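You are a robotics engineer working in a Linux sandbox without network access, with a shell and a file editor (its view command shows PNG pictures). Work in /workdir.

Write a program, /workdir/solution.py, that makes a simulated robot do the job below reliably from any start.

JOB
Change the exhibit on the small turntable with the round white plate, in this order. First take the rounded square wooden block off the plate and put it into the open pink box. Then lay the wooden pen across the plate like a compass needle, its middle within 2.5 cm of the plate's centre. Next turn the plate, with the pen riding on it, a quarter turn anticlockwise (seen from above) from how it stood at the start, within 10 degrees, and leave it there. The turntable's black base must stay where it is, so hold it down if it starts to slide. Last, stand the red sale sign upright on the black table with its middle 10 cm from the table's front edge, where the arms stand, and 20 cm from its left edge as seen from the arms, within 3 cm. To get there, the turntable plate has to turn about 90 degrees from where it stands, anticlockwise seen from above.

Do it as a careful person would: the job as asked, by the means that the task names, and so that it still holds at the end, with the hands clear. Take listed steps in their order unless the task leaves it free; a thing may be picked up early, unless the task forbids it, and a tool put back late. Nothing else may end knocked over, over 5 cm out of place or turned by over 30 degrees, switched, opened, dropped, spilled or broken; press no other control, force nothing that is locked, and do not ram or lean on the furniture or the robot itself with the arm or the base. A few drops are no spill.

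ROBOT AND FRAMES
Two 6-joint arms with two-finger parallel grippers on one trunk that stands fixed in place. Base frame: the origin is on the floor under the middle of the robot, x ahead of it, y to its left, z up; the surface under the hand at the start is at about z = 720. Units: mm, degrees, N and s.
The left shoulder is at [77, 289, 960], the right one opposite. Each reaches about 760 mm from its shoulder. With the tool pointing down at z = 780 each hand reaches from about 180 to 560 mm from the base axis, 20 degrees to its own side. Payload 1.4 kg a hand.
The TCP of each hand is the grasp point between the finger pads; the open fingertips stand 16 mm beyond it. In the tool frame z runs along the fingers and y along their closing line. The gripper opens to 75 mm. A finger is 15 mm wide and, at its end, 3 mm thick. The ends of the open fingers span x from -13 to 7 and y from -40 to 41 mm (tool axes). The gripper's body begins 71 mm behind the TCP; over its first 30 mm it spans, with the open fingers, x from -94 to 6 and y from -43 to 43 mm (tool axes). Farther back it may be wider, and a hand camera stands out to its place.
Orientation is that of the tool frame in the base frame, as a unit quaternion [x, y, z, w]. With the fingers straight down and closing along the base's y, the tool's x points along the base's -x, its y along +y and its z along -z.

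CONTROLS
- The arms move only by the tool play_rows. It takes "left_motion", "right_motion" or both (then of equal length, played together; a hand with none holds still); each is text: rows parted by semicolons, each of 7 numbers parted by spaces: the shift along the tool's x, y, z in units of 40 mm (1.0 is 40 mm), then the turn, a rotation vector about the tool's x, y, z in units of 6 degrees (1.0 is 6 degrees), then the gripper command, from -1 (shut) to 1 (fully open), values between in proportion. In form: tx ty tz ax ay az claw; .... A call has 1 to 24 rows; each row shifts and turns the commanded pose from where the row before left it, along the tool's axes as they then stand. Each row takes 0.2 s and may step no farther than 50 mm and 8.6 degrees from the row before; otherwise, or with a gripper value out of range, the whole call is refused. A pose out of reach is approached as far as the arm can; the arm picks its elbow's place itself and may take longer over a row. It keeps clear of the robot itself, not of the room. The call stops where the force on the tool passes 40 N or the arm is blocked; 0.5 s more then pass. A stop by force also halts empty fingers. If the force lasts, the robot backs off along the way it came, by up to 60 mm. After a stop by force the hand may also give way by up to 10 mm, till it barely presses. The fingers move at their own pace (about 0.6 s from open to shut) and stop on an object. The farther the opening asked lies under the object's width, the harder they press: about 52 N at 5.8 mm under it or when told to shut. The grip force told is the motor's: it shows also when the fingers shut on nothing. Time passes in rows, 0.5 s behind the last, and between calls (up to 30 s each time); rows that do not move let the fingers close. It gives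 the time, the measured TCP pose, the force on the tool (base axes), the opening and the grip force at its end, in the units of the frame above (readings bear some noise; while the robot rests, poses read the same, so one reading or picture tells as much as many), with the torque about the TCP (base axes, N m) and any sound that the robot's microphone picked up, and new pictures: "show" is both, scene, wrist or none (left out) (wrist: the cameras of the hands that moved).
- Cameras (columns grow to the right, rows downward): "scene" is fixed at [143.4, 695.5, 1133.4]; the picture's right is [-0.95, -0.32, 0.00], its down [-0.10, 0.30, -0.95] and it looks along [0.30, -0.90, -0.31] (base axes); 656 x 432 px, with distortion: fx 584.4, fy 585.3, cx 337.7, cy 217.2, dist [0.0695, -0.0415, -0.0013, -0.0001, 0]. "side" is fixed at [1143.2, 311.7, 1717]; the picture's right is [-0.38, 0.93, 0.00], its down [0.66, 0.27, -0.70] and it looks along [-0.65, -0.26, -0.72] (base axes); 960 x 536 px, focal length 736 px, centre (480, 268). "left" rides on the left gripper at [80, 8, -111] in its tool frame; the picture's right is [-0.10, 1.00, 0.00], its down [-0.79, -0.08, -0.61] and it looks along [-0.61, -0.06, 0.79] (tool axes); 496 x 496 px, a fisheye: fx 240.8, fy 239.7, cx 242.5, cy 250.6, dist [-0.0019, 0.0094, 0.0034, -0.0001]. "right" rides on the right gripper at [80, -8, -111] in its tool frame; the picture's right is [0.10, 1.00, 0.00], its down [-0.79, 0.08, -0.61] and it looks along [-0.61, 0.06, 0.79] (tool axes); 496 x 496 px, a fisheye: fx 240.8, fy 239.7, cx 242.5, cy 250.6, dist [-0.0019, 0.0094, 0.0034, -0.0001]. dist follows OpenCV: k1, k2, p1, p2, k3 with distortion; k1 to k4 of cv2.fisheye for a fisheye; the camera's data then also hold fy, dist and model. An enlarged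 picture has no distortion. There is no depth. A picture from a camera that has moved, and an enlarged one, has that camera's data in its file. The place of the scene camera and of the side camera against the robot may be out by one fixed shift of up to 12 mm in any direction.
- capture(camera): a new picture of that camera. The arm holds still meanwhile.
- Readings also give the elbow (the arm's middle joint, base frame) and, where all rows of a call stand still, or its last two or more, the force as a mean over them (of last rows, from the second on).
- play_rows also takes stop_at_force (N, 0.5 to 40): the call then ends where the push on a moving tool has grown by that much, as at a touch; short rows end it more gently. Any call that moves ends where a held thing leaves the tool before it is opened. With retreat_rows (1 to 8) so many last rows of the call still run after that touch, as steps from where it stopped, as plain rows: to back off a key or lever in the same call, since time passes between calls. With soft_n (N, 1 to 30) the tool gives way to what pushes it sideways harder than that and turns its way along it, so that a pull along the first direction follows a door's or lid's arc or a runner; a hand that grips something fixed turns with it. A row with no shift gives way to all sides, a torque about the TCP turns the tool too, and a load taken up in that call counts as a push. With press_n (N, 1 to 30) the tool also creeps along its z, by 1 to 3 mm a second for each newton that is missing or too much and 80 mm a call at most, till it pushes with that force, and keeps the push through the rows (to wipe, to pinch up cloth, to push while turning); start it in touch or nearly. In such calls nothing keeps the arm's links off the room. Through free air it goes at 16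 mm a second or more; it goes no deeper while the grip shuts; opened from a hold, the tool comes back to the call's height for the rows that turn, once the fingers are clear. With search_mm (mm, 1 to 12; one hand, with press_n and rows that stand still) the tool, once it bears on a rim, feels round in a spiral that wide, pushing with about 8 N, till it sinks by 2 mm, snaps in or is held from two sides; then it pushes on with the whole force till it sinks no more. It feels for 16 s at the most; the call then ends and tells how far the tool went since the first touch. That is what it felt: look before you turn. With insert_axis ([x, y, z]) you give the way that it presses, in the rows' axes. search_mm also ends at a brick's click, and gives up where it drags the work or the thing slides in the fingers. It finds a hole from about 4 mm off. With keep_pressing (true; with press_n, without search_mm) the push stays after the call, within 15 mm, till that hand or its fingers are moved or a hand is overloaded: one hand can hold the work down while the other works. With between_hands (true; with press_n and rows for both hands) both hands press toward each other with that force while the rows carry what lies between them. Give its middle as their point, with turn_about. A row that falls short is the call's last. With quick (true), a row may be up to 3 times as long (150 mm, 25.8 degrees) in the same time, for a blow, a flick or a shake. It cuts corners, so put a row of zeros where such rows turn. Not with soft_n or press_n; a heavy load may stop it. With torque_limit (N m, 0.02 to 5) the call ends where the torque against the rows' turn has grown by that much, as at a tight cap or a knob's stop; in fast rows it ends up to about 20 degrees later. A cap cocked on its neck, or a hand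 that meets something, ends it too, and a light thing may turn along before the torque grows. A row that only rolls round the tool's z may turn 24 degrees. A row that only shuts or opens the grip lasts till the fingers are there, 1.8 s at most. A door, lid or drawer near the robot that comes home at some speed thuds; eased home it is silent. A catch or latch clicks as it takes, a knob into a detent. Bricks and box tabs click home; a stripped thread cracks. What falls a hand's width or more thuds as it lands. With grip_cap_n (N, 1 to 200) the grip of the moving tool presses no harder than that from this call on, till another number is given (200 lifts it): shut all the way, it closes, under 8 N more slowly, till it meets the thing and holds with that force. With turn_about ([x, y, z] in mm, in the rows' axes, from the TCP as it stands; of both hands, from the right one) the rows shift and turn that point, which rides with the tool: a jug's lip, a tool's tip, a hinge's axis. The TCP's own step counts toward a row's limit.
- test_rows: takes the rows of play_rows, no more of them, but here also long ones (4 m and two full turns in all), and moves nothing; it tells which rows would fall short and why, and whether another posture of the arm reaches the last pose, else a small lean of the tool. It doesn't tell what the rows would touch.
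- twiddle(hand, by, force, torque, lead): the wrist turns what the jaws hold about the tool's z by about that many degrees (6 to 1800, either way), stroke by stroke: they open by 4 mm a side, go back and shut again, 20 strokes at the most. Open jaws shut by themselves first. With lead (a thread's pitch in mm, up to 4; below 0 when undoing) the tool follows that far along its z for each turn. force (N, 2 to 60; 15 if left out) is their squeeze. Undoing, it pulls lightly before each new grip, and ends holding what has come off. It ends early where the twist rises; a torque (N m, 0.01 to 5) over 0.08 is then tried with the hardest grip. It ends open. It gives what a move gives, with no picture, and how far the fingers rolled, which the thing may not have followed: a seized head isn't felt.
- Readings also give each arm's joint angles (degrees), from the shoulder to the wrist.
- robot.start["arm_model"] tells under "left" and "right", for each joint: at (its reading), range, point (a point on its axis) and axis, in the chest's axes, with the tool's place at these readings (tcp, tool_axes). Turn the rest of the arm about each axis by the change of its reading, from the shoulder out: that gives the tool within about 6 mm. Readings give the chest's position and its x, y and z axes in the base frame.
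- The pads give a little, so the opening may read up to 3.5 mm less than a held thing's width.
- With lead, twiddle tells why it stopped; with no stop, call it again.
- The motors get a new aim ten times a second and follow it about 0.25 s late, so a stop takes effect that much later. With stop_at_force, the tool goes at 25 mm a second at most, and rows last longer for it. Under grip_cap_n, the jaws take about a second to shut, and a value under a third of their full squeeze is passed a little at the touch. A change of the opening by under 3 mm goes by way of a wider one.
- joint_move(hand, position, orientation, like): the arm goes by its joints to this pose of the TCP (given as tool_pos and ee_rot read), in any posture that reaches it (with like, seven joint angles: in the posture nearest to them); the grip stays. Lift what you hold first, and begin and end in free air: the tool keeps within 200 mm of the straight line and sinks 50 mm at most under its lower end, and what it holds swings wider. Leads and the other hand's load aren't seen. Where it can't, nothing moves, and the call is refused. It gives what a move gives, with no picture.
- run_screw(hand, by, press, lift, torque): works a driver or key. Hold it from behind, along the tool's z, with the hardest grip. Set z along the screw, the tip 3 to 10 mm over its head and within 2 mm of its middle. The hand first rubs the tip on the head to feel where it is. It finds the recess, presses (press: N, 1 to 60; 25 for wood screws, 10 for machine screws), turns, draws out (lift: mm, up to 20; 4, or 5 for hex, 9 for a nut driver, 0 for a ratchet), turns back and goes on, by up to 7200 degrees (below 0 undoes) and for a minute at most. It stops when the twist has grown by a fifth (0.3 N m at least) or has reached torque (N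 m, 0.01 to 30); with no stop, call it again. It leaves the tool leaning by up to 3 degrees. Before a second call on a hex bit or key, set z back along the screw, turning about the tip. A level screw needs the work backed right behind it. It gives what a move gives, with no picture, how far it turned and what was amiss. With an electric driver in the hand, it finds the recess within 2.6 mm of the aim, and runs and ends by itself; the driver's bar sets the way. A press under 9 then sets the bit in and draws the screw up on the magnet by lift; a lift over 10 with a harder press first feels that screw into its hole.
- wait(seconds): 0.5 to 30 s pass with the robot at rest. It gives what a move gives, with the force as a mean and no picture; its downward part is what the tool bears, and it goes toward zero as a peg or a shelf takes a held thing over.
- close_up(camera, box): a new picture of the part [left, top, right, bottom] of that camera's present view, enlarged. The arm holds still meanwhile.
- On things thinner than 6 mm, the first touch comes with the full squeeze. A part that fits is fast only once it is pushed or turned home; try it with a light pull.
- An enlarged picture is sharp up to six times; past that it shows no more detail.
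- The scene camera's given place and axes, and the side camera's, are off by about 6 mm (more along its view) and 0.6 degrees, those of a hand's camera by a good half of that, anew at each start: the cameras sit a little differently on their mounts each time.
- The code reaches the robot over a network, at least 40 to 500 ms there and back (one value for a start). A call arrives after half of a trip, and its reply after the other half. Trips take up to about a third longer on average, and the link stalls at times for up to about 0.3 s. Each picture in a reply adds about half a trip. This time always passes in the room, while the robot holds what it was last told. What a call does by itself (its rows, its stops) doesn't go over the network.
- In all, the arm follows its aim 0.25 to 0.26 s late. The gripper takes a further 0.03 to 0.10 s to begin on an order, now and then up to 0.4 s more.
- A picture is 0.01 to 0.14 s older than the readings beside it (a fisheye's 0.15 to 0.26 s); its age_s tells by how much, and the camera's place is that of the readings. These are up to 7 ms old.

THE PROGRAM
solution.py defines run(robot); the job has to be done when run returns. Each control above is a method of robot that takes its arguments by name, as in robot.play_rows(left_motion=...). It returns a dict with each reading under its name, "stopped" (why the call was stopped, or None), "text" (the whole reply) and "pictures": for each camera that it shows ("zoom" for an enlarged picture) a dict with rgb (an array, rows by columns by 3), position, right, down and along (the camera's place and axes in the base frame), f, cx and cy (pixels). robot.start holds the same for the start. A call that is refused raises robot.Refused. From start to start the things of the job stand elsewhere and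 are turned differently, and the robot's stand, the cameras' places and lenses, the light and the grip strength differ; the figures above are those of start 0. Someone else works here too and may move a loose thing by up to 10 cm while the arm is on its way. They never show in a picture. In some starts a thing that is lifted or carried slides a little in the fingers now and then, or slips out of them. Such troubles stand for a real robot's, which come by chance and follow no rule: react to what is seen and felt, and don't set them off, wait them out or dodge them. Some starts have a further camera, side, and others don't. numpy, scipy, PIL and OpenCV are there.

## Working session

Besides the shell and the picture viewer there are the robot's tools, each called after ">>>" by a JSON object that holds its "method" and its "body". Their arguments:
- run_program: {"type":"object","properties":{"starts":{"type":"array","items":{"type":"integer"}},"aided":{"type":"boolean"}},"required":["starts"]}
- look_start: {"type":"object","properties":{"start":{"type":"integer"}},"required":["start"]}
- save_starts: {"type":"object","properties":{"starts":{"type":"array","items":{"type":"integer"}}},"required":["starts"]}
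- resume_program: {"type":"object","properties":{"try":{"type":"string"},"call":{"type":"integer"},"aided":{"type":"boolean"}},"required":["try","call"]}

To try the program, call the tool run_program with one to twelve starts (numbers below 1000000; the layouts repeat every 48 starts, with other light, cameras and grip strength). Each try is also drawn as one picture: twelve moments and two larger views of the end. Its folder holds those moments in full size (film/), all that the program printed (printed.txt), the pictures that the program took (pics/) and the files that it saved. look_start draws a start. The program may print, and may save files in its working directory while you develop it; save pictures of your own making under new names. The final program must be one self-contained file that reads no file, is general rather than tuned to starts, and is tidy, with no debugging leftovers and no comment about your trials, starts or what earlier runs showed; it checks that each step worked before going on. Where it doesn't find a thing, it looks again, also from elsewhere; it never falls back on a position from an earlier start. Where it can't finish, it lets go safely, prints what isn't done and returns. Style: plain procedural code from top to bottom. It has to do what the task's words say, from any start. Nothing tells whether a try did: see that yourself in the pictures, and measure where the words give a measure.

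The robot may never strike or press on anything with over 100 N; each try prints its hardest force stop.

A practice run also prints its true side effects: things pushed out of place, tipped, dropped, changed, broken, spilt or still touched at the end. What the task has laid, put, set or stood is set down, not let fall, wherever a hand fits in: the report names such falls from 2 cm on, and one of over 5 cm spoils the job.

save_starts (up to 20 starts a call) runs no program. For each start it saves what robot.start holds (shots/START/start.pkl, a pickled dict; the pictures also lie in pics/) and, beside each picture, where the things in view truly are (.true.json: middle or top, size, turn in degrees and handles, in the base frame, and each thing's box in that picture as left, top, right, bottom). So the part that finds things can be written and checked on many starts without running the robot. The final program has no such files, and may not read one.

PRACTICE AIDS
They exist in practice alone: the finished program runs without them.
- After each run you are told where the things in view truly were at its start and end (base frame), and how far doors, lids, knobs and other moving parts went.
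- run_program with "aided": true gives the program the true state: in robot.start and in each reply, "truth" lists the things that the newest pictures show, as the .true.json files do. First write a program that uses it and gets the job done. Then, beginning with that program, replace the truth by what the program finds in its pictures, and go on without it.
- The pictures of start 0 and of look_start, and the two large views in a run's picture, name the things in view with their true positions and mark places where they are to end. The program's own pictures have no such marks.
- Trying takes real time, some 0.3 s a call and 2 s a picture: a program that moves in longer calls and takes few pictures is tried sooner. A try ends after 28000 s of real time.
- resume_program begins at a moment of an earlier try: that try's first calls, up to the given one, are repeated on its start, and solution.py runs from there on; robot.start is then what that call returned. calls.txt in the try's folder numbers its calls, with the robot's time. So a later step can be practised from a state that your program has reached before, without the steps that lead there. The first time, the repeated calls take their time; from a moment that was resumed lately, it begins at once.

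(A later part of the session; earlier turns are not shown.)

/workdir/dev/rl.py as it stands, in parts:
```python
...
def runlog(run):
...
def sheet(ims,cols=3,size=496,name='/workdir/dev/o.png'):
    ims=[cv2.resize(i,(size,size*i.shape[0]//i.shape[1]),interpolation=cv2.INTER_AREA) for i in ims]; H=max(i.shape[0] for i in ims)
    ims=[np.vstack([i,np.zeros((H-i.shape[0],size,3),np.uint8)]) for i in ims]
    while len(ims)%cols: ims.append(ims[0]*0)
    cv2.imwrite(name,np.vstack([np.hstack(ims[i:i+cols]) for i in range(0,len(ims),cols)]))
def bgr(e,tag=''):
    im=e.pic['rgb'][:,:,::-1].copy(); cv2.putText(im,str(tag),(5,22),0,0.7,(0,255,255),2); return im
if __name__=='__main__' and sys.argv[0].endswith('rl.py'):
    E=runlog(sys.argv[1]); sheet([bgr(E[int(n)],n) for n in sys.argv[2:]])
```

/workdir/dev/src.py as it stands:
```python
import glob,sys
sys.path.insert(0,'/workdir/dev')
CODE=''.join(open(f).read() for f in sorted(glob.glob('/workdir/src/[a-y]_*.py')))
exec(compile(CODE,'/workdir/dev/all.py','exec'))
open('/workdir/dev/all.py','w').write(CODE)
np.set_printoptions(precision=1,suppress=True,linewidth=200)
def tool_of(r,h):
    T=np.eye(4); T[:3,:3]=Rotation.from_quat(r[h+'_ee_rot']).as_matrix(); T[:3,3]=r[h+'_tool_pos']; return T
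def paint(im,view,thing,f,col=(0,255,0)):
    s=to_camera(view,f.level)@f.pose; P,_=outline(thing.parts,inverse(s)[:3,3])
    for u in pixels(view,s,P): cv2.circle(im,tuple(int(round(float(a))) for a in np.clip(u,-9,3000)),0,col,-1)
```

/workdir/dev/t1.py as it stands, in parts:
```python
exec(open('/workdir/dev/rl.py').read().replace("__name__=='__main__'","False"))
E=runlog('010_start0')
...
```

```bash
cd /workdir; grep -v "^    level\|^    plate" runs/011_start26/trace.txt | sed -n '12,95p' | cut -c1-200 | sed 's/transfer>//; s/>travel>move/>t/; s/>move//'
```

```text
7-7 l survey>read_plate>t 1 [437 -94 894] y-46 p25 err [ 0.3 -0.2 -1.8] 0.4 gap 74.9 F [-6  6 -1]
8 LOOK survey>read_plate
    block q0.84 at [ 430.8 -114.2  762. ] yaw 91 tilt 0  TRUE [430.0, -110.0, 782.0] yaw -90.0 tilt 0 
10-10 l survey>t 1 [320 310 980] y0 p15 err [1.4 1.2 1.4] 0.3 gap 74.9 F [ 0 -1 -2]
11 LOOK box_the_block>locate
    block q0.83 at [ 430.3 -107.5  762. ] yaw 94 tilt 0  TRUE [430.0, -110.0, 782.0] yaw -90.0 tilt 0 
12-12 r box_the_block>pick_up>t 1 [ 431 -112  875] y94 p10 err [0.1 0.3 0.9] 0.1 gap 74.9 F [-5 -2  0]
13 LOOK box_the_block>pick_up>locate
    block q0.86 at [429.2 -93.2 762. ] yaw 92 tilt 0  TRUE [430.0, -110.0, 782.0] yaw -90.0 tilt 0 
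14-15 r box_the_block>pick_up 1 [429 -93 825] y92 p10 err [ 0.6 -1.4  0.7] 0.4 gap 38.0 F [-5 -2  0]
16-17 r box_the_block>pick_up 1 [429 -93 800] y92 p10 err [ 0.9 -0.8  0.9] 0.2 gap 38.0 F [-2  0  1]
19-20 r box_the_block>pick_up 1 [430 -94 841] y92 p10 err [0.3 0.8 1.1] 0.5 gap 5.9 F [ 3  2 -1]
21 LOOK box_the_block>carry
    held q0.95 [429.6 -92.8 803.7] yaw 92 tilt 3 change [-0.7 -0.   0.6  0.1  3.2 -0.1] TRUE ([429.0, -110.0, 822.0], -90.0, 0)
    box q0.67 NOT FOUND  TRUE [333.0, -340.0, 746.0] yaw 159.0 tilt 0 
22-22 r box_the_block>carry 17 [ 340 -341  848] y-4 p13 err [-1.2  1.2 -0.3] 0.4 gap 5.9 F [ 5  0 -1]
23 LOOK box_the_block>carry
    held q0.84 [ 339.1 -340.4  809.7] yaw -4 tilt 1 change [-1.5 -0.7  1.  -0.9 -0.8  0.2] TRUE ([332.0, -334.0, 831.0], 174.0, 5)
    box q0.99 at [ 337.5 -345.2  720. ] yaw 161 tilt 0  TRUE [333.0, -340.0, 746.0] yaw 159.0 tilt 0 
24-24 r box_the_block>set_down 1 [ 337 -346  774] y-5 p12 err [1.  0.  0.2] 0.5 gap 5.9 F [0 0 0]
25-26 r box_the_block>set_down 1 [ 337 -346  759] y-5 p12 err [-0.4  0.1  2.2] 0.1 gap 5.9 F [-4  0  7]
28-28 r box_the_block>set_down 1 [ 336 -345  840] y-5 p12 err [-0.7 -1.3 -2.7] 0.3 gap 36.0 F [ 0  0 -2]
29 LOOK box_the_block>locate
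    box q0.99 at [ 337.8 -348.8  720. ] yaw 161 tilt 0  TRUE [333.0, -344.0, 746.0] yaw 159.0 tilt 0 
    block q0.88 at [ 338.  -350.7  724. ] yaw -6 tilt 0  TRUE [332.0, -346.0, 743.0] yaw 172.0 tilt 0 
30-30 r box_the_block>park>t 1 [ 320 -310  980] y0 p15 err [-0.5  0.8 -0.4] 0.1 gap 36.0 F [ 0 -1 -2]
31 LOOK lay_the_pen>locate
    pen q0.98 at [323.5 102.9 720. ] yaw 3 tilt 0  TRUE [316.0, 102.0, 741.0] yaw 0.0 tilt 0 
32-32 l lay_the_pen>park>t 1 [320 310 980] y0 p15 err [ 0.8 -0.9  1.5] 0.4 gap 74.9 F [2 1 2]
33-33 r lay_the_pen>pick_up>t 1 [326 103 835] y3 p5 err [0.2 0.4 1.4] 0.7 gap 36.0 F [ -4 -10   0]
34 LOOK lay_the_pen>pick_up>locate
    pen q0.90 at [302.6 115.2 720. ] yaw -177 tilt 0  TRUE [316.0, 102.0, 741.0] yaw 0.0 tilt 0 
35-35 r lay_the_pen>pick_up 1 [303 115 785] y3 pnan err [ 0.4 -0.6  1.2] 0.6 gap 50.5 F [ 0 -2  2]
36-36 r lay_the_pen>pick_up 1 [303 115 760] y3 pnan err [-0.3  1.  -1.5] 0.2 gap 50.5 F [0 0 2]
38-39 r lay_the_pen>pick_up 1 [301 117 798] y3 p0 err [1.3 2.2 1.9] 0.5 gap 5.9 F [ 5  6 -3]
40 LOOK lay_the_pen>carry
    held q0.86 [306.7 120.1 756.3] yaw -178 tilt 2 change [-2.6 -2.4 -5.6  1.3 -2.5 -0.3] TRUE ([317.0, 105.0, 776.0], 0.0, 1)
41-42 r lay_the_pen>carry 14 [428 -75 841] y-35 p3 err [2.6 2.1 3. ] 0.9 gap 5.9 F [3 2 0]
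43 LOOK lay_the_pen>carry
    held q0.87 [437.2 -76.1 798.6] yaw 145 tilt 2 change [-1.   0.4 -1.4 -0.2  1.3  0.3] TRUE ([439.0, -84.0, 823.0], -38.0, 4)
44-45 r lay_the_pen>carry 4 [429 -90 842] y-57 p2 err [-1.8 -1.4 -0.7] 0.3 gap 5.9 F [ 3  2 -1]
46 LOOK lay_the_pen>carry
    held q0.86 [431.1 -97.1 795.5] yaw 123 tilt 1 change [-0.9  0.1 -0.8  0.   0.7 -0.2] TRUE ([433.0, -105.0, 818.0], -59.0, 2)
47-48 r lay_the_pen>carry 30 [ 435 -102  843] y123 p2 err [1.3 0.5 0.5] 0.6 gap 5.9 F [ 1  0 -1]
49 LOOK lay_the_pen>carry
    held q0.87 [431.2 -96.2 798.6] yaw -57 tilt 1 change [-0.4 -0.8  1.2  0.4 -0.7  0. ] TRUE ([431.0, -108.0, 819.0], 120.0, 2)
50-51 r lay_the_pen>carry 26 [420 -82 842] y-31 p2 err [ 0.9 -0.1 -0.1] 0.5 gap 5.9 F [4 1 0]
52 LOOK lay_the_pen>carry
    held q0.87 [426.  -84.6 797.3] yaw 149 tilt 0 change [ 1.5  0.6  0.4 -0.5 -0.4  0.1] TRUE ([428.0, -92.0, 821.0], -34.0, 2)
53-53 r lay_the_pen>carry 5 [429 -91 842] y-57 p2 err [-0.6  0.4  0.2] 0.1 gap 5.9 F [ 4  3 -1]
54 LOOK lay_the_pen>carry
    held q0.86 [432.  -95.6 796.4] yaw 123 tilt 1 change [-0.5  0.1 -0.7 -0.   0.8 -0.3] TRUE ([434.0, -103.0, 818.0], -59.0, 2)
## setback: the arm has no clear way to where it has to go
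55-55 r let_go 1 [428 -90 809] y-57 p2 err [ 0.8 -0.7  2. ] 0.7 gap 5.9 F [1 2 1]
57-57 r let_go 1 [429 -91 890] y-57 p3 err [ 1.1 -0.4 -0.1] 0.2 gap 44.9 F [ 1  2 -1]
59 LOOK lay_the_pen>locate
    pen q0.96 at [ 453.3 -102.8  762. ] yaw -58 tilt 0  TRUE [436.0, -104.0, 783.0] yaw -60.0 tilt 0 
60-61 l lay_the_pen>pick_up>t 1 [445 -90 873] y-58 p30 err [-14.4  54.7  17.1] 8.1 gap 74.9 F [-4  8  0]
62 LOOK lay_the_pen>pick_up>locate
    pen q0.95 at [ 438.8 -110.7  762. ] yaw -58 tilt 0  TRUE [436.0, -104.0, 783.0] yaw -60.0 tilt 0 
63-64 l lay_the_pen>pick_up>t 1 [ 433 -101  874] y-58 p25 err [-1.7 65.2 12.8] 9.0 gap 74.9 F [-5  7  1]
65 LOOK lay_the_pen>pick_up>locate
    pen q0.96 at [ 438.8 -110.5  762. ] yaw -58 tilt 0  TRUE [436.0, -104.0, 783.0] yaw -60.0 tilt 0 
66-67 l lay_the_pen>pick_up>t 1 [ 433 -101  874] y-58 p25 err [-1.7 64.9 12.8] 9.0 gap 74.9 F [-5  7  1]
68 LOOK lay_the_pen>pick_up>locate
    pen q0.96 at [ 438.2 -109.5  762. ] yaw -58 tilt 0  TRUE [436.0, -104.0, 783.0] yaw -60.0 tilt 0 
69-70 l lay_the_pen>pick_up>t 1 [ 432 -100  874] y-58 p25 err [-1.1 63.7 12.6] 9.0 gap 74.9 F [-5  7  1]
71 LOOK lay_the_pen>pick_up>locate
    pen q0.96 at [ 438.4 -110.1  762. ] yaw -58 tilt 0  TRUE [436.0, -104.0, 783.0] yaw -60.0 tilt 0 
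72-73 l lay_the_pen>pick_up>t 1 [ 432 -100  874] y-58 p25 err [-1.3 64.2 12.6] 9.0 gap 74.9 F [-5  7  1]
74 LOOK lay_the_pen>pick_up>locate
    pen q0.95 at [ 438.3 -110.   762. ] yaw -58 tilt 0  TRUE [436.0, -104.0, 783.0] yaw -60.0 tilt 0 
75-76 l lay_the_pen>pick_up>t 1 [ 432 -100  874] y-58 p25 err [-0.8 64.  12.6] 9.0 gap 74.9 F [-4  6  2]
77 LOOK lay_the_pen>pick_up>locate
    pen q0.95 at [ 438.4 -110.   762. ] yaw -58 tilt 0  TRUE [436.0, -104.0, 783.0] yaw -60.0 tilt 0 
## setback: the pen doesn't stay in one place
79-79 l let_go 1 [431 -36 950] y-50 p29 err [ -5.7   4.  -43. ] 2.7 gap 74.9 F [-3  5 -6]
82-82 r let_go 1 [428 -92 950] y-57 p3 err [  2.4 -11.7 -14.9] 3.6 gap 74.9 F [-1 -3 -6]
84 LOOK lay_the_pen>locate
    pen q0.96 at [ 438.  -108.4  762. ] yaw -58 tilt 0  TRUE [436.0, -104.0, 783.0] yaw -60.0 tilt 0 
85-86 l lay_the_pen>pick_up>t 1 [432 -99 874] y-58 p25 err [ 1.4 52.3 63.1] 9.5 gap 74.9 F [-4  6  2]
87 LOOK lay_the_pen>pick_up>locate
    pen q0.96 at [ 438.9 -108.4  762. ] yaw -58 tilt 0  TRUE [436.0, -104.0, 783.0] yaw -60.0 tilt 0 
88-89 l lay_the_pen>pick_up>t 1 [433 -98 874] y-58 p25 err [ 0.7 51.9 63.3] 9.5 gap 74.9 F [-3  6  2]
```

```bash
cd /workdir; grep -v "^    level" runs/011_start31/trace.txt | sed -n '/box_the_block>transfer>pick_up>locate/,$p' | cut -c1-190 | sed 's/transfer>//; s/>travel>move/>t/; s/>move//; s/yaw None tilt None//; s/ yaw 0 tilt 0  TRUE .*\]//'
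```

```text
13 LOOK box_the_block>pick_up>locate
    plate q0.97 at [426.6 -48.3 762. ] yaw -0 tilt 0  TRUE [430.0, -50.0, 758.0]  0.0
    block q0.87 at [425.9 -51.3 762. ] yaw 90 tilt 0  TRUE [430.0, -60.0, 782.0] yaw -90.0 tilt 0 
14-14 r box_the_block>pick_up 1 [426 -58 824] y90 p35 err [-0.7  0.1 -1.2] 0.3 gap 38.1 F [2 1 1]
15-17 r box_the_block>pick_up 1 [426 -58 799] y90 p35 err [3.4 5.7 5.5] 1.7 gap 38.1 F [3 1 6]
19-20 r box_the_block>pick_up 1 [428 -52 845] y90 p37 err [-0.8 -1.3 -0.9] 0.7 gap 6.0 F [ 0  0 -2]
21 LOOK box_the_block>carry
    held q0.88 [424.8 -50.  802.6] yaw 91 tilt 3 change [ 2.8  0.1  1.6 -0.3  3.1  0.3] TRUE ([428.0, -57.0, 819.0], -89.0, 1)
    plate q0.87 at [427.8 -48.7 762. ]  10.5
    box q0.01 NOT FOUND  TRUE [327.0, -398.0, 746.0] yaw -111.0 tilt 0 
22-23 r box_the_block>carry 19 [ 322 -403  850] y29 p40 err [ 0.7 -0.4 -0.4] 0.3 gap 6.0 F [ 1  0 -3]
24 LOOK box_the_block>carry
    held q0.87 [ 327.  -398.6  809.3] yaw 30 tilt 0 change [-0.  -0.7  0.7 -0.3  0.3  0.3] TRUE ([324.0, -401.0, 831.0], -150.0, 4)
    plate q0.97 at [433.3 -59.2 762. ]  10.5
    box q0.97 at [ 327.4 -396.6  720. ] yaw 68 tilt 0  TRUE [327.0, -398.0, 746.0] yaw -111.0 tilt 0 
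25-25 r box_the_block>set_down 1 [ 323 -402  776] y29 p40 err [ 0.6 -1.1  0.8] 0.4 gap 6.0 F [0 0 2]
26-27 r box_the_block>set_down 1 [ 323 -402  761] y29 p40 err [0.8 0.4 1.8] 0.5 gap 6.0 F [-4  4  9]
29-29 r box_the_block>set_down 1 [ 319 -404  841] y29 p41 err [ 1.  -0.6 -4.1] 1.1 gap 36.0 F [ 0  1 -2]
30 LOOK box_the_block>locate
    plate q0.98 at [433.8 -59.1 762. ]  10.5
    box q0.94 at [ 328.4 -397.4  720. ] yaw 68 tilt 0  TRUE [328.0, -399.0, 746.0] yaw -111.0 tilt 0 
    block q0.92 at [ 332.1 -401.2  724. ] yaw 28 tilt 0  TRUE [329.0, -404.0, 743.0] yaw -151.0 tilt 0 
31-31 r box_the_block>park>t 3 [ 320 -310  980] y0 p15 err [-1.  -1.2 -0.7] 0.3 gap 36.0 F [-2 -1 -2]
32 LOOK lay_the_pen>locate
    plate q0.97 at [424.7 -44.7 762. ]  10.5
    pen q0.97 at [464.4 119.3 720. ] yaw -1 tilt 0  TRUE [463.0, 119.0, 741.0] yaw 0.0 tilt 0 
33-34 l lay_the_pen>pick_up>t 1 [453 119 832] y-1 p25 err [-0.2 -0.5 -0.5] 0.3 gap 75.0 F [-3  2  1]
35 LOOK lay_the_pen>pick_up>locate
    plate q0.98 at [426.9 -58.1 762. ]  10.5
    pen q0.97 at [463.1 109.8 720. ] yaw -1 tilt 0  TRUE [463.0, 119.0, 741.0] yaw 0.0 tilt 0 
36-37 l lay_the_pen>pick_up 1 [462 110 785] y-1 p25 err [ 1.  -0.7  1.2] 0.1 gap 51.0 F [-4  1  1]
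38-38 l lay_the_pen>pick_up 1 [462 110 760] y-1 p25 err [-0.4  0.3 -0.3] 0.2 gap 51.0 F [-1 -2  2]
40-41 l lay_the_pen>pick_up 1 [462 110 799] y-1 p25 err [ 0.1 -0.4  0. ] 0.5 gap 6.0 F [ 5 -2 -4]
42 LOOK lay_the_pen>carry
    held q0.93 [463.  108.6 760.9] yaw -1 tilt 0 change [-0.2 -0.5  0.9  0.1 -0.  -0.5] TRUE ([463.0, 117.0, 779.0], -1.0, 1)
    plate q0.99 at [428.3 -56.6 762. ]  10.5
43-43 l lay_the_pen>carry 12 [428 -56 835] y-44 p25 err [0.3 0.8 1.4] 0.6 gap 6.0 F [0 1 1]
44 LOOK lay_the_pen>carry
    held q0.91 [430.6 -56.4 796.9] yaw -44 tilt 1 change [ 2.   0.7 -1.4 -0.5  0.4  0.2] TRUE ([434.0, -40.0, 816.0], -43.0, 1)
    plate q0.99 at [424.7 -64.3 762. ]  10.5
45-45 l lay_the_pen>set_down 1 [422 -63 814] y-45 p26 err [ 0.1  0.8 -0.6] 0.3 gap 6.0 F [0 1 2]
46-47 l lay_the_pen>set_down 1 [422 -63 799] y-45 p26 err [-0.6  0.4  1.8] 0.5 gap 6.0 F [ 2 -2  6]
49-49 l lay_the_pen>set_down 1 [420 -61 879] y-44 p26 err [-0.1  1.2 -3.1] 0.1 gap 36.0 F [ 1  0 -2]
50-51 l lay_the_pen>read_plate>t 1 [429 -54 894] y-44 p25 err [0.7 0.6 0.2] 0.5 gap 36.0 F [-1  1  1]
52 LOOK lay_the_pen>read_plate
    plate q0.96 at [427.4 -61.2 762. ]  10.8
    pen q0.96 at [426.1 -59.2 762. ] yaw -44 tilt 0  TRUE [427.0, -46.0, 783.0] yaw -44.0 tilt 0 
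54-55 l turn_the_plate>read_plate>t 1 [429 -54 894] y-44 p25 err [-0.9  0.9 -0.1] 0.5 gap 36.0 F [-2  2 -1]
56 LOOK turn_the_plate>read_plate
    plate q0.97 at [427.1 -61.8 762. ]  10.8
    pen q0.96 at [425.7 -59.8 762. ] yaw -45 tilt 0  TRUE [427.0, -46.0, 783.0] yaw -44.0 tilt 0 
## the plate has turned by 11.0 -0.1 degrees 2.612923718203596
59-59 l turn_the_plate>push_plate_round>t 1 [464  -2 838] y-45 p20 err [ 0.4 -1.3  1.8] 0.7 gap 0.0 F [-1  0  1]
60-60 l turn_the_plate>push_plate_round 1 [464  -2 784] y-45 p20 err [ 0.7 -1.1  0.2] 0.1 gap 0.0 F [ 1 -1  2]
61-61 l turn_the_plate>push_plate_round 1 [465  -3 771] y-45 p20 err [ 2.8 -1.8  5.8] 0.8 gap 0.0 F [-4  3  4]
62-62 l turn_the_plate>push_plate_round 14 [376 -10 777] y-45 p20 err [ 1.3 -0.4  1.2] 0.3 gap 0.0 F [ 3 -3  0]
63-63 l turn_the_plate>push_plate_round 1 [378 -10 855] y-45 p20 err [-1.7  2.9 -7.6] 1.4 gap 0.0 F [ 1  0 -2]
64-64 l turn_the_plate>read_plate>t 1 [429 -54 894] y-44 p25 err [0.4 0.3 1.2] 0.4 gap 0.0 F [-4  3  0]
65 LOOK turn_the_plate>read_plate
    plate q0.95 at [426.8 -61.6 762. ]  78.8
    pen q0.96 at [422.9 -63.9 762. ] yaw 24 tilt 0  TRUE [426.0, -51.0, 783.0] yaw 24.0 tilt 0 
## the plate has turned by 78.0 79.1 degrees 2.5149971885375573
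68-68 l turn_the_plate>push_plate_round>t 1 [386  -1 838] y-45 p20 err [-0.7 -0.5  0.3] 0.3 gap 0.0 F [ 4 -5 -1]
69-69 l turn_the_plate>push_plate_round 1 [386  -1 784] y-45 p20 err [-0.3  0.5  1.7] 0.2 gap 0.0 F [0 0 1]
70-70 l turn_the_plate>push_plate_round 1 [386  -1 773] y-45 p20 err [ 0.7 -0.1  4.8] 0.0 gap 0.0 F [-1  1  6]
71-71 l turn_the_plate>push_plate_round 3 [375 -11 778] y-45 p20 err [2.1 0.5 0.8] 0.6 gap 0.0 F [ 2 -2  3]
72-72 l turn_the_plate>push_plate_round 1 [375 -11 778] y-45 p20 err [-0.6 -1.8 -0. ] 0.5 gap 0.0 F [-2  2  1]
73-73 l turn_the_plate>push_plate_round 1 [374 -12 855] y-45 p20 err [-2.   0.9 -8.2] 1.0 gap 0.0 F [ 1  0 -2]
74-75 l turn_the_plate>read_plate>t 1 [429 -54 894] y-44 p25 err [0.3 0.4 0.1] 0.2 gap 0.0 F [-4  4 -1]
76 LOOK turn_the_plate>read_plate
    plate q0.95 at [427.3 -61.  762. ]  88.4
    pen q0.95 at [423.6 -64.  762. ] yaw 33 tilt 0  TRUE [426.0, -52.0, 783.0] yaw 34.0 tilt 0 
## the plate has turned by 87.5 87.8 degrees 3.28892716099959
78 LOOK move_the_sign>locate
    plate q0.95 at [427.3 -61.  762. ]  88.4
    sign q0.97 at [726.2 -53.1 720. ] yaw 86 tilt 0  TRUE [718.0, -37.0, 805.0] yaw -90.0 tilt 0 
79-80 l move_the_sign>pick_up>t 1 [674  15 894] y-39 p80 err [ 0.3  0.2 -0. ] 0.1 gap 0.0 F [-2  0  1]
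81 LOOK move_the_sign>pick_up>locate
    plate q0.00 NOT FOUND  TRUE [430.0, -50.0, 758.0]  88.4
    sign q0.94 at [713.  -43.4 720. ] yaw 90 tilt 0  TRUE [718.0, -37.0, 805.0] yaw -90.0 tilt 0 
82-82 l move_the_sign>pick_up 1 [677  12 880] y-40 p75 err [-0.6 -0.5  1. ] 0.4 gap 74.7 F [-5  3  1]
83-83 l move_the_sign>pick_up 1 [718 -22 856] y-40 p75 err [ 0.6  0.9 -0.5] 0.3 gap 74.7 F [-9  4  2]
84-84 l move_the_sign>pick_up 1 [706 -37 856] y-40 p75 err [ 1.5  1.3 -0.9] 0.6 gap 6.0 F [ 9 -3 -2]
86-87 l move_the_sign>pick_up 1 [707 -36 877] y-40 p74 err [-1.8  1.2 -8.8] 1.6 gap 5.7 F [-1  0 -5]
88 LOOK move_the_sign>carry
    held q0.80 [708.  -40.3 738.5] yaw 138 tilt 2 change [ 0.2 -0.2  5.5  0.8  3.4 -3.2] TRUE ([737.0, -48.0, 816.0], -40.0, 2)
    plate q0.00 NOT FOUND  TRUE [430.0, -50.0, 758.0]  88.4
89-89 l move_the_sign>carry 6 [614  40 869] y-51 p73 err [-0.9 -0.9 -0.9] 0.4 gap 5.7 F [ 4 -3 -5]
90 LOOK move_the_sign>carry
    held q0.50 [614.2  33.8 738.4] yaw 127 tilt 2 change [0. 0. 0. 0. 0. 0.] TRUE ([639.0, 16.0, 821.0], -51.0, 2)
    plate q0.57 NOT FOUND  TRUE [430.0, -50.0, 758.0]  88.4
91-92 l move_the_sign>carry 6 [515 104 869] y-65 p72 err [-0.  -0.5  0.9] 0.6 gap 5.7 F [ 0 -1 -6]
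93 LOOK move_the_sign>carry
    held q0.68 [516.9  99.7 740.6] yaw 113 tilt 1 change [-0.1 -0.  -0.1  0.5 -2.3  0.7] TRUE ([535.0, 77.0, 828.0], -65.0, 1)
    plate q0.83 at [423.  -50.1 762. ]  88.4
94-95 l move_the_sign>carry 6 [408 152 875] y-76 p73 err [-0.  -0.   0.6] 0.4 gap 5.7 F [ 0 -1 -4]
96 LOOK move_the_sign>carry
    held q0.51 [410.  146.3 746.6] yaw 101 tilt 4 change [-0.2  0.1  0.7 -0.3 -3.4 -1.6] TRUE ([423.0, 122.0, 832.0], -75.0, 1)
    plate q0.72 at [422.3 -48.1 762. ]  88.4
97-98 l move_the_sign>carry 6 [309 182 870] y-82 p77 err [0.2 0.1 0.9] 0.5 gap 5.7 F [ 2  4 -4]
99 LOOK move_the_sign>carry
    held q0.88 [311.2 166.6 741.1] yaw 96 tilt 2 change [-0.7 -0.1 -1.8  0.7  2.2  1.2] TRUE ([322.0, 146.0, 831.0], -81.0, 4)
    plate q0.54 NOT FOUND  TRUE [430.0, -50.0, 758.0]  88.4
100-101 l move_the_sign>set_down 1 [308 178 863] y-84 p75 err [-0.9  0.3  1.2] 0.4 gap 5.7 F [-2 -3 -2]
102-102 l move_the_sign>set_down 1 [308 178 848] y-84 p75 err [ 0.2 -0.7  0.3] 0.2 gap 5.7 F [0 1 2]
104-104 l move_the_sign>set_down 1 [306 186 920] y-84 p75 err [1.8 1.3 3.1] 1.0 gap 75.0 F [ 0 -3 -1]
105-106 l move_the_sign>t 1 [381 187 990] y0 p3 err [-0.1  0.4  0.3] 0.5 gap 75.0 F [-4  2 -2]
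107 LOOK move_the_sign
    plate q0.87 at [424.5 -54.1 762. ]  88.4
    table q0.91 at [213.5 365.8 720. ] yaw -1 tilt 0
    sign q0.86 at [317.7 133.8 720. ] yaw 97 tilt 0  TRUE [322.0, 141.0, 805.0] yaw -82.0 tilt 0 
## ['plate', 'table', 'sign'] sign off by [  7.4 -30.4  -0. ]
```

```bash
cd /workdir; grep "LOOK move_the_sign\|held" runs/011_start0/trace.txt | tail -16 | cut -c1-170; python - <<'E'
exec(open('/workdir/dev/rl.py').read().replace("__name__=='__main__'","False"))
A=runlog('011_start31'); B=runlog('011_start0'); k=sorted(B)
sheet([bgr(A[n],n) for n in (81,88,99)]+[bgr(B[n],n) for n in (k[-7],k[-4],k[-1])])
E
```

```text
    held q0.91 [440.6 -58.4 794. ] yaw -43 tilt 0 change [ 1.6 -0.1 -3.8  0.2 -0.  -0. ] TRUE ([440.0, -47.0, 817.0], -45.0, 1)
81 LOOK move_the_sign>locate
84 LOOK move_the_sign>transfer>pick_up>locate
94 LOOK move_the_sign>transfer>carry
    held q0.24 [592.9 -39.2 741. ] yaw 92 tilt 1 change [ 0. -0.  0. -0.  0. -0.] TRUE ([597.0, -25.0, 825.0], -88.0, 1)
97 LOOK move_the_sign>transfer>carry
    held q0.77 [589.7  66.4 739.2] yaw 91 tilt 1 change [ 0.1  0.4  1.3 -1.4  0.3 -0.6] TRUE ([592.0, 72.0, 820.0], -88.0, 2)
99 LOOK move_the_sign>transfer>carry
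    held q0.76 [552.6  76.3 791.4] yaw 92 tilt 4 change [ 0.3  0.2 -6.6  0.4 -4.6  1.7] TRUE ([556.0, 87.0, 879.0], -88.0, 2)
101 LOOK move_the_sign>transfer>carry
    held q0.93 [463.1 111.6 790.1] yaw 92 tilt 3 change [ 0.3  0.3  5.6  0.3  4.9 -1.5] TRUE ([466.0, 123.0, 873.0], -87.0, 3)
103 LOOK move_the_sign>transfer>carry
    held q0.96 [360.6 140.4 754.7] yaw 91 tilt 1 change [ 0.   0.2 -0.4 -0.  -0.3  0.1] TRUE ([366.0, 149.0, 839.0], -88.0, 2)
105 LOOK move_the_sign>transfer>carry
    held q0.94 [315.7 162.4 741.5] yaw 91 tilt 0 change [ 0.   0.1  0.1  0.  -0.2  0.1] TRUE ([321.0, 170.0, 825.0], -89.0, 1)
114 LOOK move_the_sign
```

View /workdir/dev/o.png

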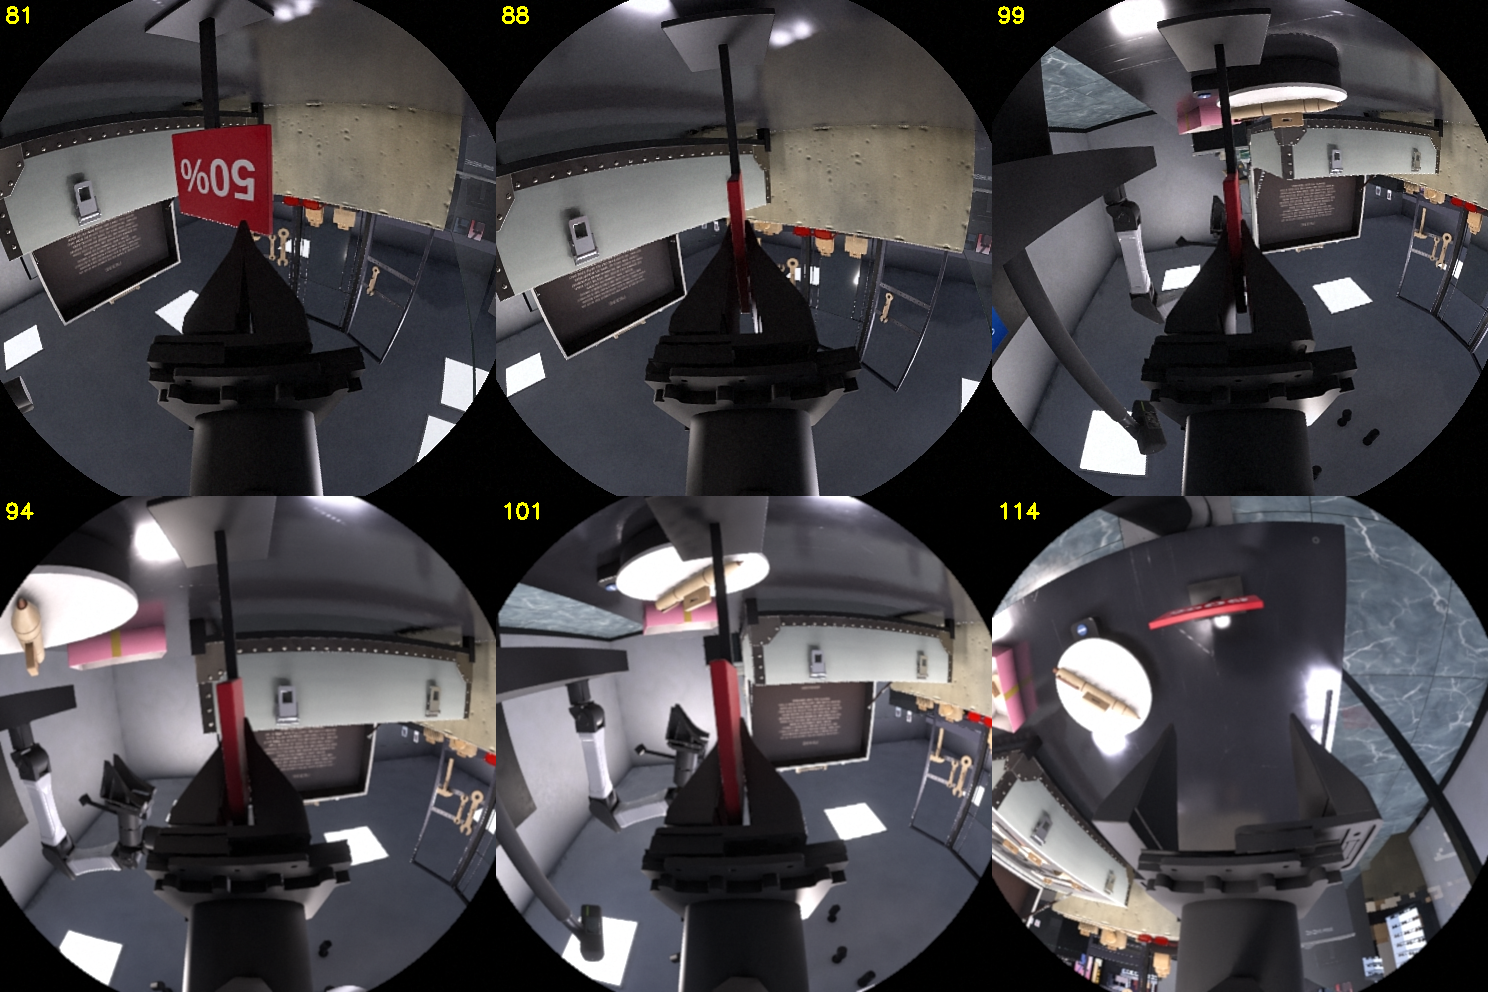

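```bash
cd /workdir; ls; ls src dev; wc -l src/*; cat dev/build.sh; cat src/a_head.py
```

```text
dev
pics
runs
shots
solution.py
src
start0
dev:
all.py
build.sh
dims.py
exp2.py
exp3.py
exp4.py
exp5.py
fit0.py
fr.py
geo.py
herr.py
kin.py
lib0.py
lib1.py
m_left.png
m_right.png
m_scene.png
m_side.png
mont.py
o.png
ov.py
reach.py
rl.py
src.py
summ.py
t1.py
t_plan.py
t_see.py
tail.py
tile.py

src:
a_head.py
b_see.py
c_arm.py
d_job.py
  199 src/a_head.py
  225 src/b_see.py
  194 src/c_arm.py
  365 src/d_job.py
  983 total
#!/bin/sh
cd /workdir; cat src/[a-y]_*.py > solution.py
[ "$1" = dev ] && cat dev/tail.py >> solution.py
python -m py_compile solution.py && rm -rf __pycache__; wc -l solution.py
"""Change the exhibit on the turntable.

The block goes into the box, the pen onto the plate, the plate is turned a quarter turn and the sign is stood at its
place.  Everything is found with the hand cameras: the known outline of a thing is fitted to the picture, and the same
fit tells how far the hand truly leans and sags, which its readings don't.  Units are mm and degrees; a pose is a
4 x 4 matrix.
"""
from contextlib import suppress
from types import SimpleNamespace

import cv2
import numpy as np
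from scipy.ndimage import gaussian_filter, gaussian_filter1d, grey_closing, grey_dilation, map_coordinates
from scipy.spatial import ConvexHull
from scipy.spatial.transform import Rotation

TABLE_Z = 720.0
PLATE_Z = 762.0
PLATE_RADIUS = 95.5
BOX_FLOOR_Z = 724.0
UP = np.array([0.0, 0.0, 1.0])


class Setback(Exception):
    """Something went otherwise than planned."""


# ---------------------------------------------------------------- poses

def frame(place=(0, 0, 0), yaw=0.0, pitch=0.0, roll=0.0):
    pose = np.eye(4)
    pose[:3, :3] = Rotation.from_euler("ZYX", [yaw, pitch, roll], degrees=True).as_matrix()
    pose[:3, 3] = place
    return pose


def twist(step):
    """The pose made of a shift and a rotation vector."""
    pose = np.eye(4)
    pose[:3, :3] = cv2.Rodrigues(np.radians(np.array(step[3:], float)))[0]
    pose[:3, 3] = step[:3]
    return pose


def untwist(pose):
    return np.r_[pose[:3, 3], Rotation.from_matrix(pose[:3, :3]).as_rotvec(degrees=True)]


def nudged(pose, step):
    """The pose shifted along, and turned in its place about, the base's axes."""
    moved = twist(step) @ pose
    moved[:3, 3] = pose[:3, 3] + step[:3]
    return moved


def shifted(pose, shift):
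    return nudged(pose, np.r_[shift, 0, 0, 0])


def levelled(pose, level):
    """The pose with its height, roll and pitch changed."""
    return nudged(pose, np.r_[0, 0, level, 0])


def inverse(pose):
    return np.linalg.inv(pose)


def carried(pose, points):
    return np.asarray(points, float) @ pose[:3, :3].T + pose[:3, 3]


def unit(vectors):
    return vectors / (np.linalg.norm(vectors, axis=-1, keepdims=True) + 1e-9)


def heading(vector):
    return np.degrees(np.arctan2(vector[1], vector[0]))


def toward(angle):
    return np.array([np.cos(np.radians(angle)), np.sin(np.radians(angle)), 0.0])


def wrapped(angle, period=360.0):
    return (angle + period / 2) % period - period / 2


def yaw_of(pose):
    return heading(pose[:3, 0])


def tilt_of(pose):
    return np.degrees(np.arccos(np.clip(pose[2, 2], -1, 1)))


def apart(one, other):
    """The distance between two poses, seen from above."""
    return np.linalg.norm(one[:2, 3] - other[:2, 3])


def distance_between(one, other):
    """The distance between two poses, where a degree counts as two mm."""
    step = untwist(inverse(one) @ other)
    return np.linalg.norm(np.r_[step[:3], 2 * step[3:]])


# ---------------------------------------------------------------- shapes

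def circle(radius, count=48):
    return radius * np.array([toward(a)[:2] for a in np.arange(count) * 360 / count])


def rounded(length, width, radius):
    return np.vstack([circle(radius, 24) + [i * (length / 2 - radius), j * (width / 2 - radius)]
                      for i in (-1, 1) for j in (-1, 1)])


def at_height(points, z):
    return np.c_[points, np.full(len(points), float(z))]


def lattice(xs, ys, zs):
    return np.array([(x, y, z) for x in xs for y in ys for z in zs], float)


def round_bar(sections):
    return np.vstack([np.c_[np.full(16, x), circle(radius, 16) + [0, 10.5]] for x, radius in sections])


def rim(length, width):
    xs, ys = np.linspace(-length / 2, length / 2, 15), np.linspace(-width / 2, width / 2, 9)
    return np.vstack([lattice(xs, ys[[0, -1]], [0]), lattice(xs[[0, -1]], ys, [0])])[:, :2]


def rest(pose=np.eye(4), grip=None, width=None):
    """A way that a thing can lie: its pose over its footprint, the point in the footprint's frame where the fingers
    take it, and its width there."""
    return SimpleNamespace(pose=pose, grip=grip, width=width)


def rest_of(thing, pose):
    return max(thing.rests, key=lambda one: one.pose[2, :3] @ pose[2, :3])


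def footprint(thing, pose):
    return pose @ inverse(rest_of(thing, pose).pose)


# A thing's frame has its origin in the middle of its foot and x along its length.  "parts" are convex and make up the
# outline in the pictures; "inside" and "outside" are points that show its colour and points that don't; "bulk" is what
# the arms keep away from; "turns" are the ways round that look much alike; "enough" is the quality that a fit needs.
PLATE = SimpleNamespace(
    name="plate", colour="pale", yaws=[0], turns=[0], enough=0.72, freedom=(20, 20, 0, 0, 0, 0), rests=[rest()],
    parts=[at_height(circle(PLATE_RADIUS), 0)],
    inside=at_height(np.vstack([circle(84, 24), circle(60, 12)]), 0), outside=at_height(circle(108, 32), 0),
    bulk=np.vstack([at_height(circle(PLATE_RADIUS), 0), at_height(circle(PLATE_RADIUS), -30),
                    at_height(np.vstack([circle(65, 24), circle(30, 12)]), 0), lattice((-125, -108), (-20, 0, 20), [-14])]))
BOX = SimpleNamespace(
    name="box", colour="pale", yaws=range(0, 180, 10), turns=[0], enough=0.7, freedom=(20, 20, 0, 0, 0, 12),
    rests=[rest()],
    parts=[lattice((-95.2, 95.2), (-55.2, 55.2), [52])],
    inside=lattice((-80, -40, 0, 40, 80), (-41, 0, 41), [52]),
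    outside=np.vstack([lattice((-80, -40, 0, 40, 80), (-64, 64), [52]), lattice((-104, 104), (-40, 0, 40), [52])]),
    bulk=np.vstack([at_height(rim(188, 108), z) for z in (26, 52)]))
BLOCK = SimpleNamespace(
    name="block", colour="wood", yaws=range(0, 90, 10), turns=[0, 90], enough=0.65, freedom=(20, 20, 0, 0, 0, 15),
    rests=[rest(grip=(0, 0, 22), width=7)],
    parts=[np.vstack([at_height(rounded(62, 62, 17.5), 0), at_height(rounded(62, 62, 17.5), 16),
                      at_height(rounded(58, 58, 15.5), 18)]),
           lattice((-18, 18), (-3.5, 3.5), (18, 39))],
    inside=lattice((-20, 0, 20), (-20, 0, 20), [12]), outside=at_height(circle(50, 16), 12),
    bulk=np.vstack([at_height(circle(35, 16), 0), at_height(circle(35, 16), 18), lattice((-18, 0, 18), [0], [39])]))
PEN = SimpleNamespace(
    name="pen", colour="wood", yaws=range(0, 180, 10), turns=[0, 180], enough=0.7, freedom=(20, 20, 0, 0, 0, 12),
    rests=[rest(grip=(3, 0, 24), width=7)]
    + [rest(frame((0, 5 * side, 10.5), roll=103 * side) @ frame((0, 0, -10.5)), (-26, 4 * side, 2), 23) for side in (1, -1)],
    parts=[round_bar([(-79, 10.5), (60, 10.5), (86, 3)]), round_bar([(-92, 6), (-79, 6)]),
           lattice((-13, 33), (-3.5, 3.5), (19, 41))],
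    inside=lattice(range(-70, 71, 14), (-4, 4), [14]),
    outside=np.vstack([lattice(range(-70, 71, 28), (-30, 30), [14]), lattice((-104, -114, 102, 112), (-4, 4), [14])]),
    bulk=np.vstack([lattice(range(-90, 91, 12), (-9, 9), (0, 19)), lattice((-13, 2, 18, 33), [0], [41])]))
SIGN = SimpleNamespace(
    name="sign", colour="red", yaws=range(0, 180, 10), turns=[0], enough=0.6, freedom=(20, 20, 0, 0, 0, 15),
    rests=[rest(grip=(0, 0, 136), width=6)],
    parts=[lattice((-50, 50), (-3, 3), (95, 170))],
    inside=np.vstack([lattice((-42, -21, 0, 21, 42), [0], (103, 162)), lattice((-44, 44), [0], (122, 142))]),
    outside=np.vstack([lattice((-40, -20, 0, 20, 40), [0], (83, 182)), lattice((-62, 62), [0], (105, 132, 160))]),
    bulk=np.vstack([lattice(np.linspace(-50, 50, 9), [0], np.linspace(95, 170, 6)), lattice([0], [0], range(15, 95, 15)),
                    lattice((-40, 0, 40), (-30, 0, 30), [0])]))
# The table's frame is its front left corner, with x pointing away from the arms.  Its bulk is the pane on its left edge.
TABLE = SimpleNamespace(
    name="table", colour="table", yaws=range(-9, 10, 3), turns=[0], enough=0.72, freedom=(20, 20, 0, 0, 0, 6),
    rests=[rest()],
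    parts=[lattice((0, 190), (-190, 0), [0])],
    inside=np.vstack([lattice([12], range(-15, -190, -15), [0]), lattice(range(15, 190, 15), [-12], [0])]),
    outside=np.vstack([lattice([-12], range(-15, -190, -15), [0]), lattice(range(15, 190, 15), [12], [0])]),
    bulk=lattice(range(250, 620, 30), [-8], range(40, 540, 30)))
THINGS = (PLATE, BOX, BLOCK, PEN, SIGN, TABLE)
```

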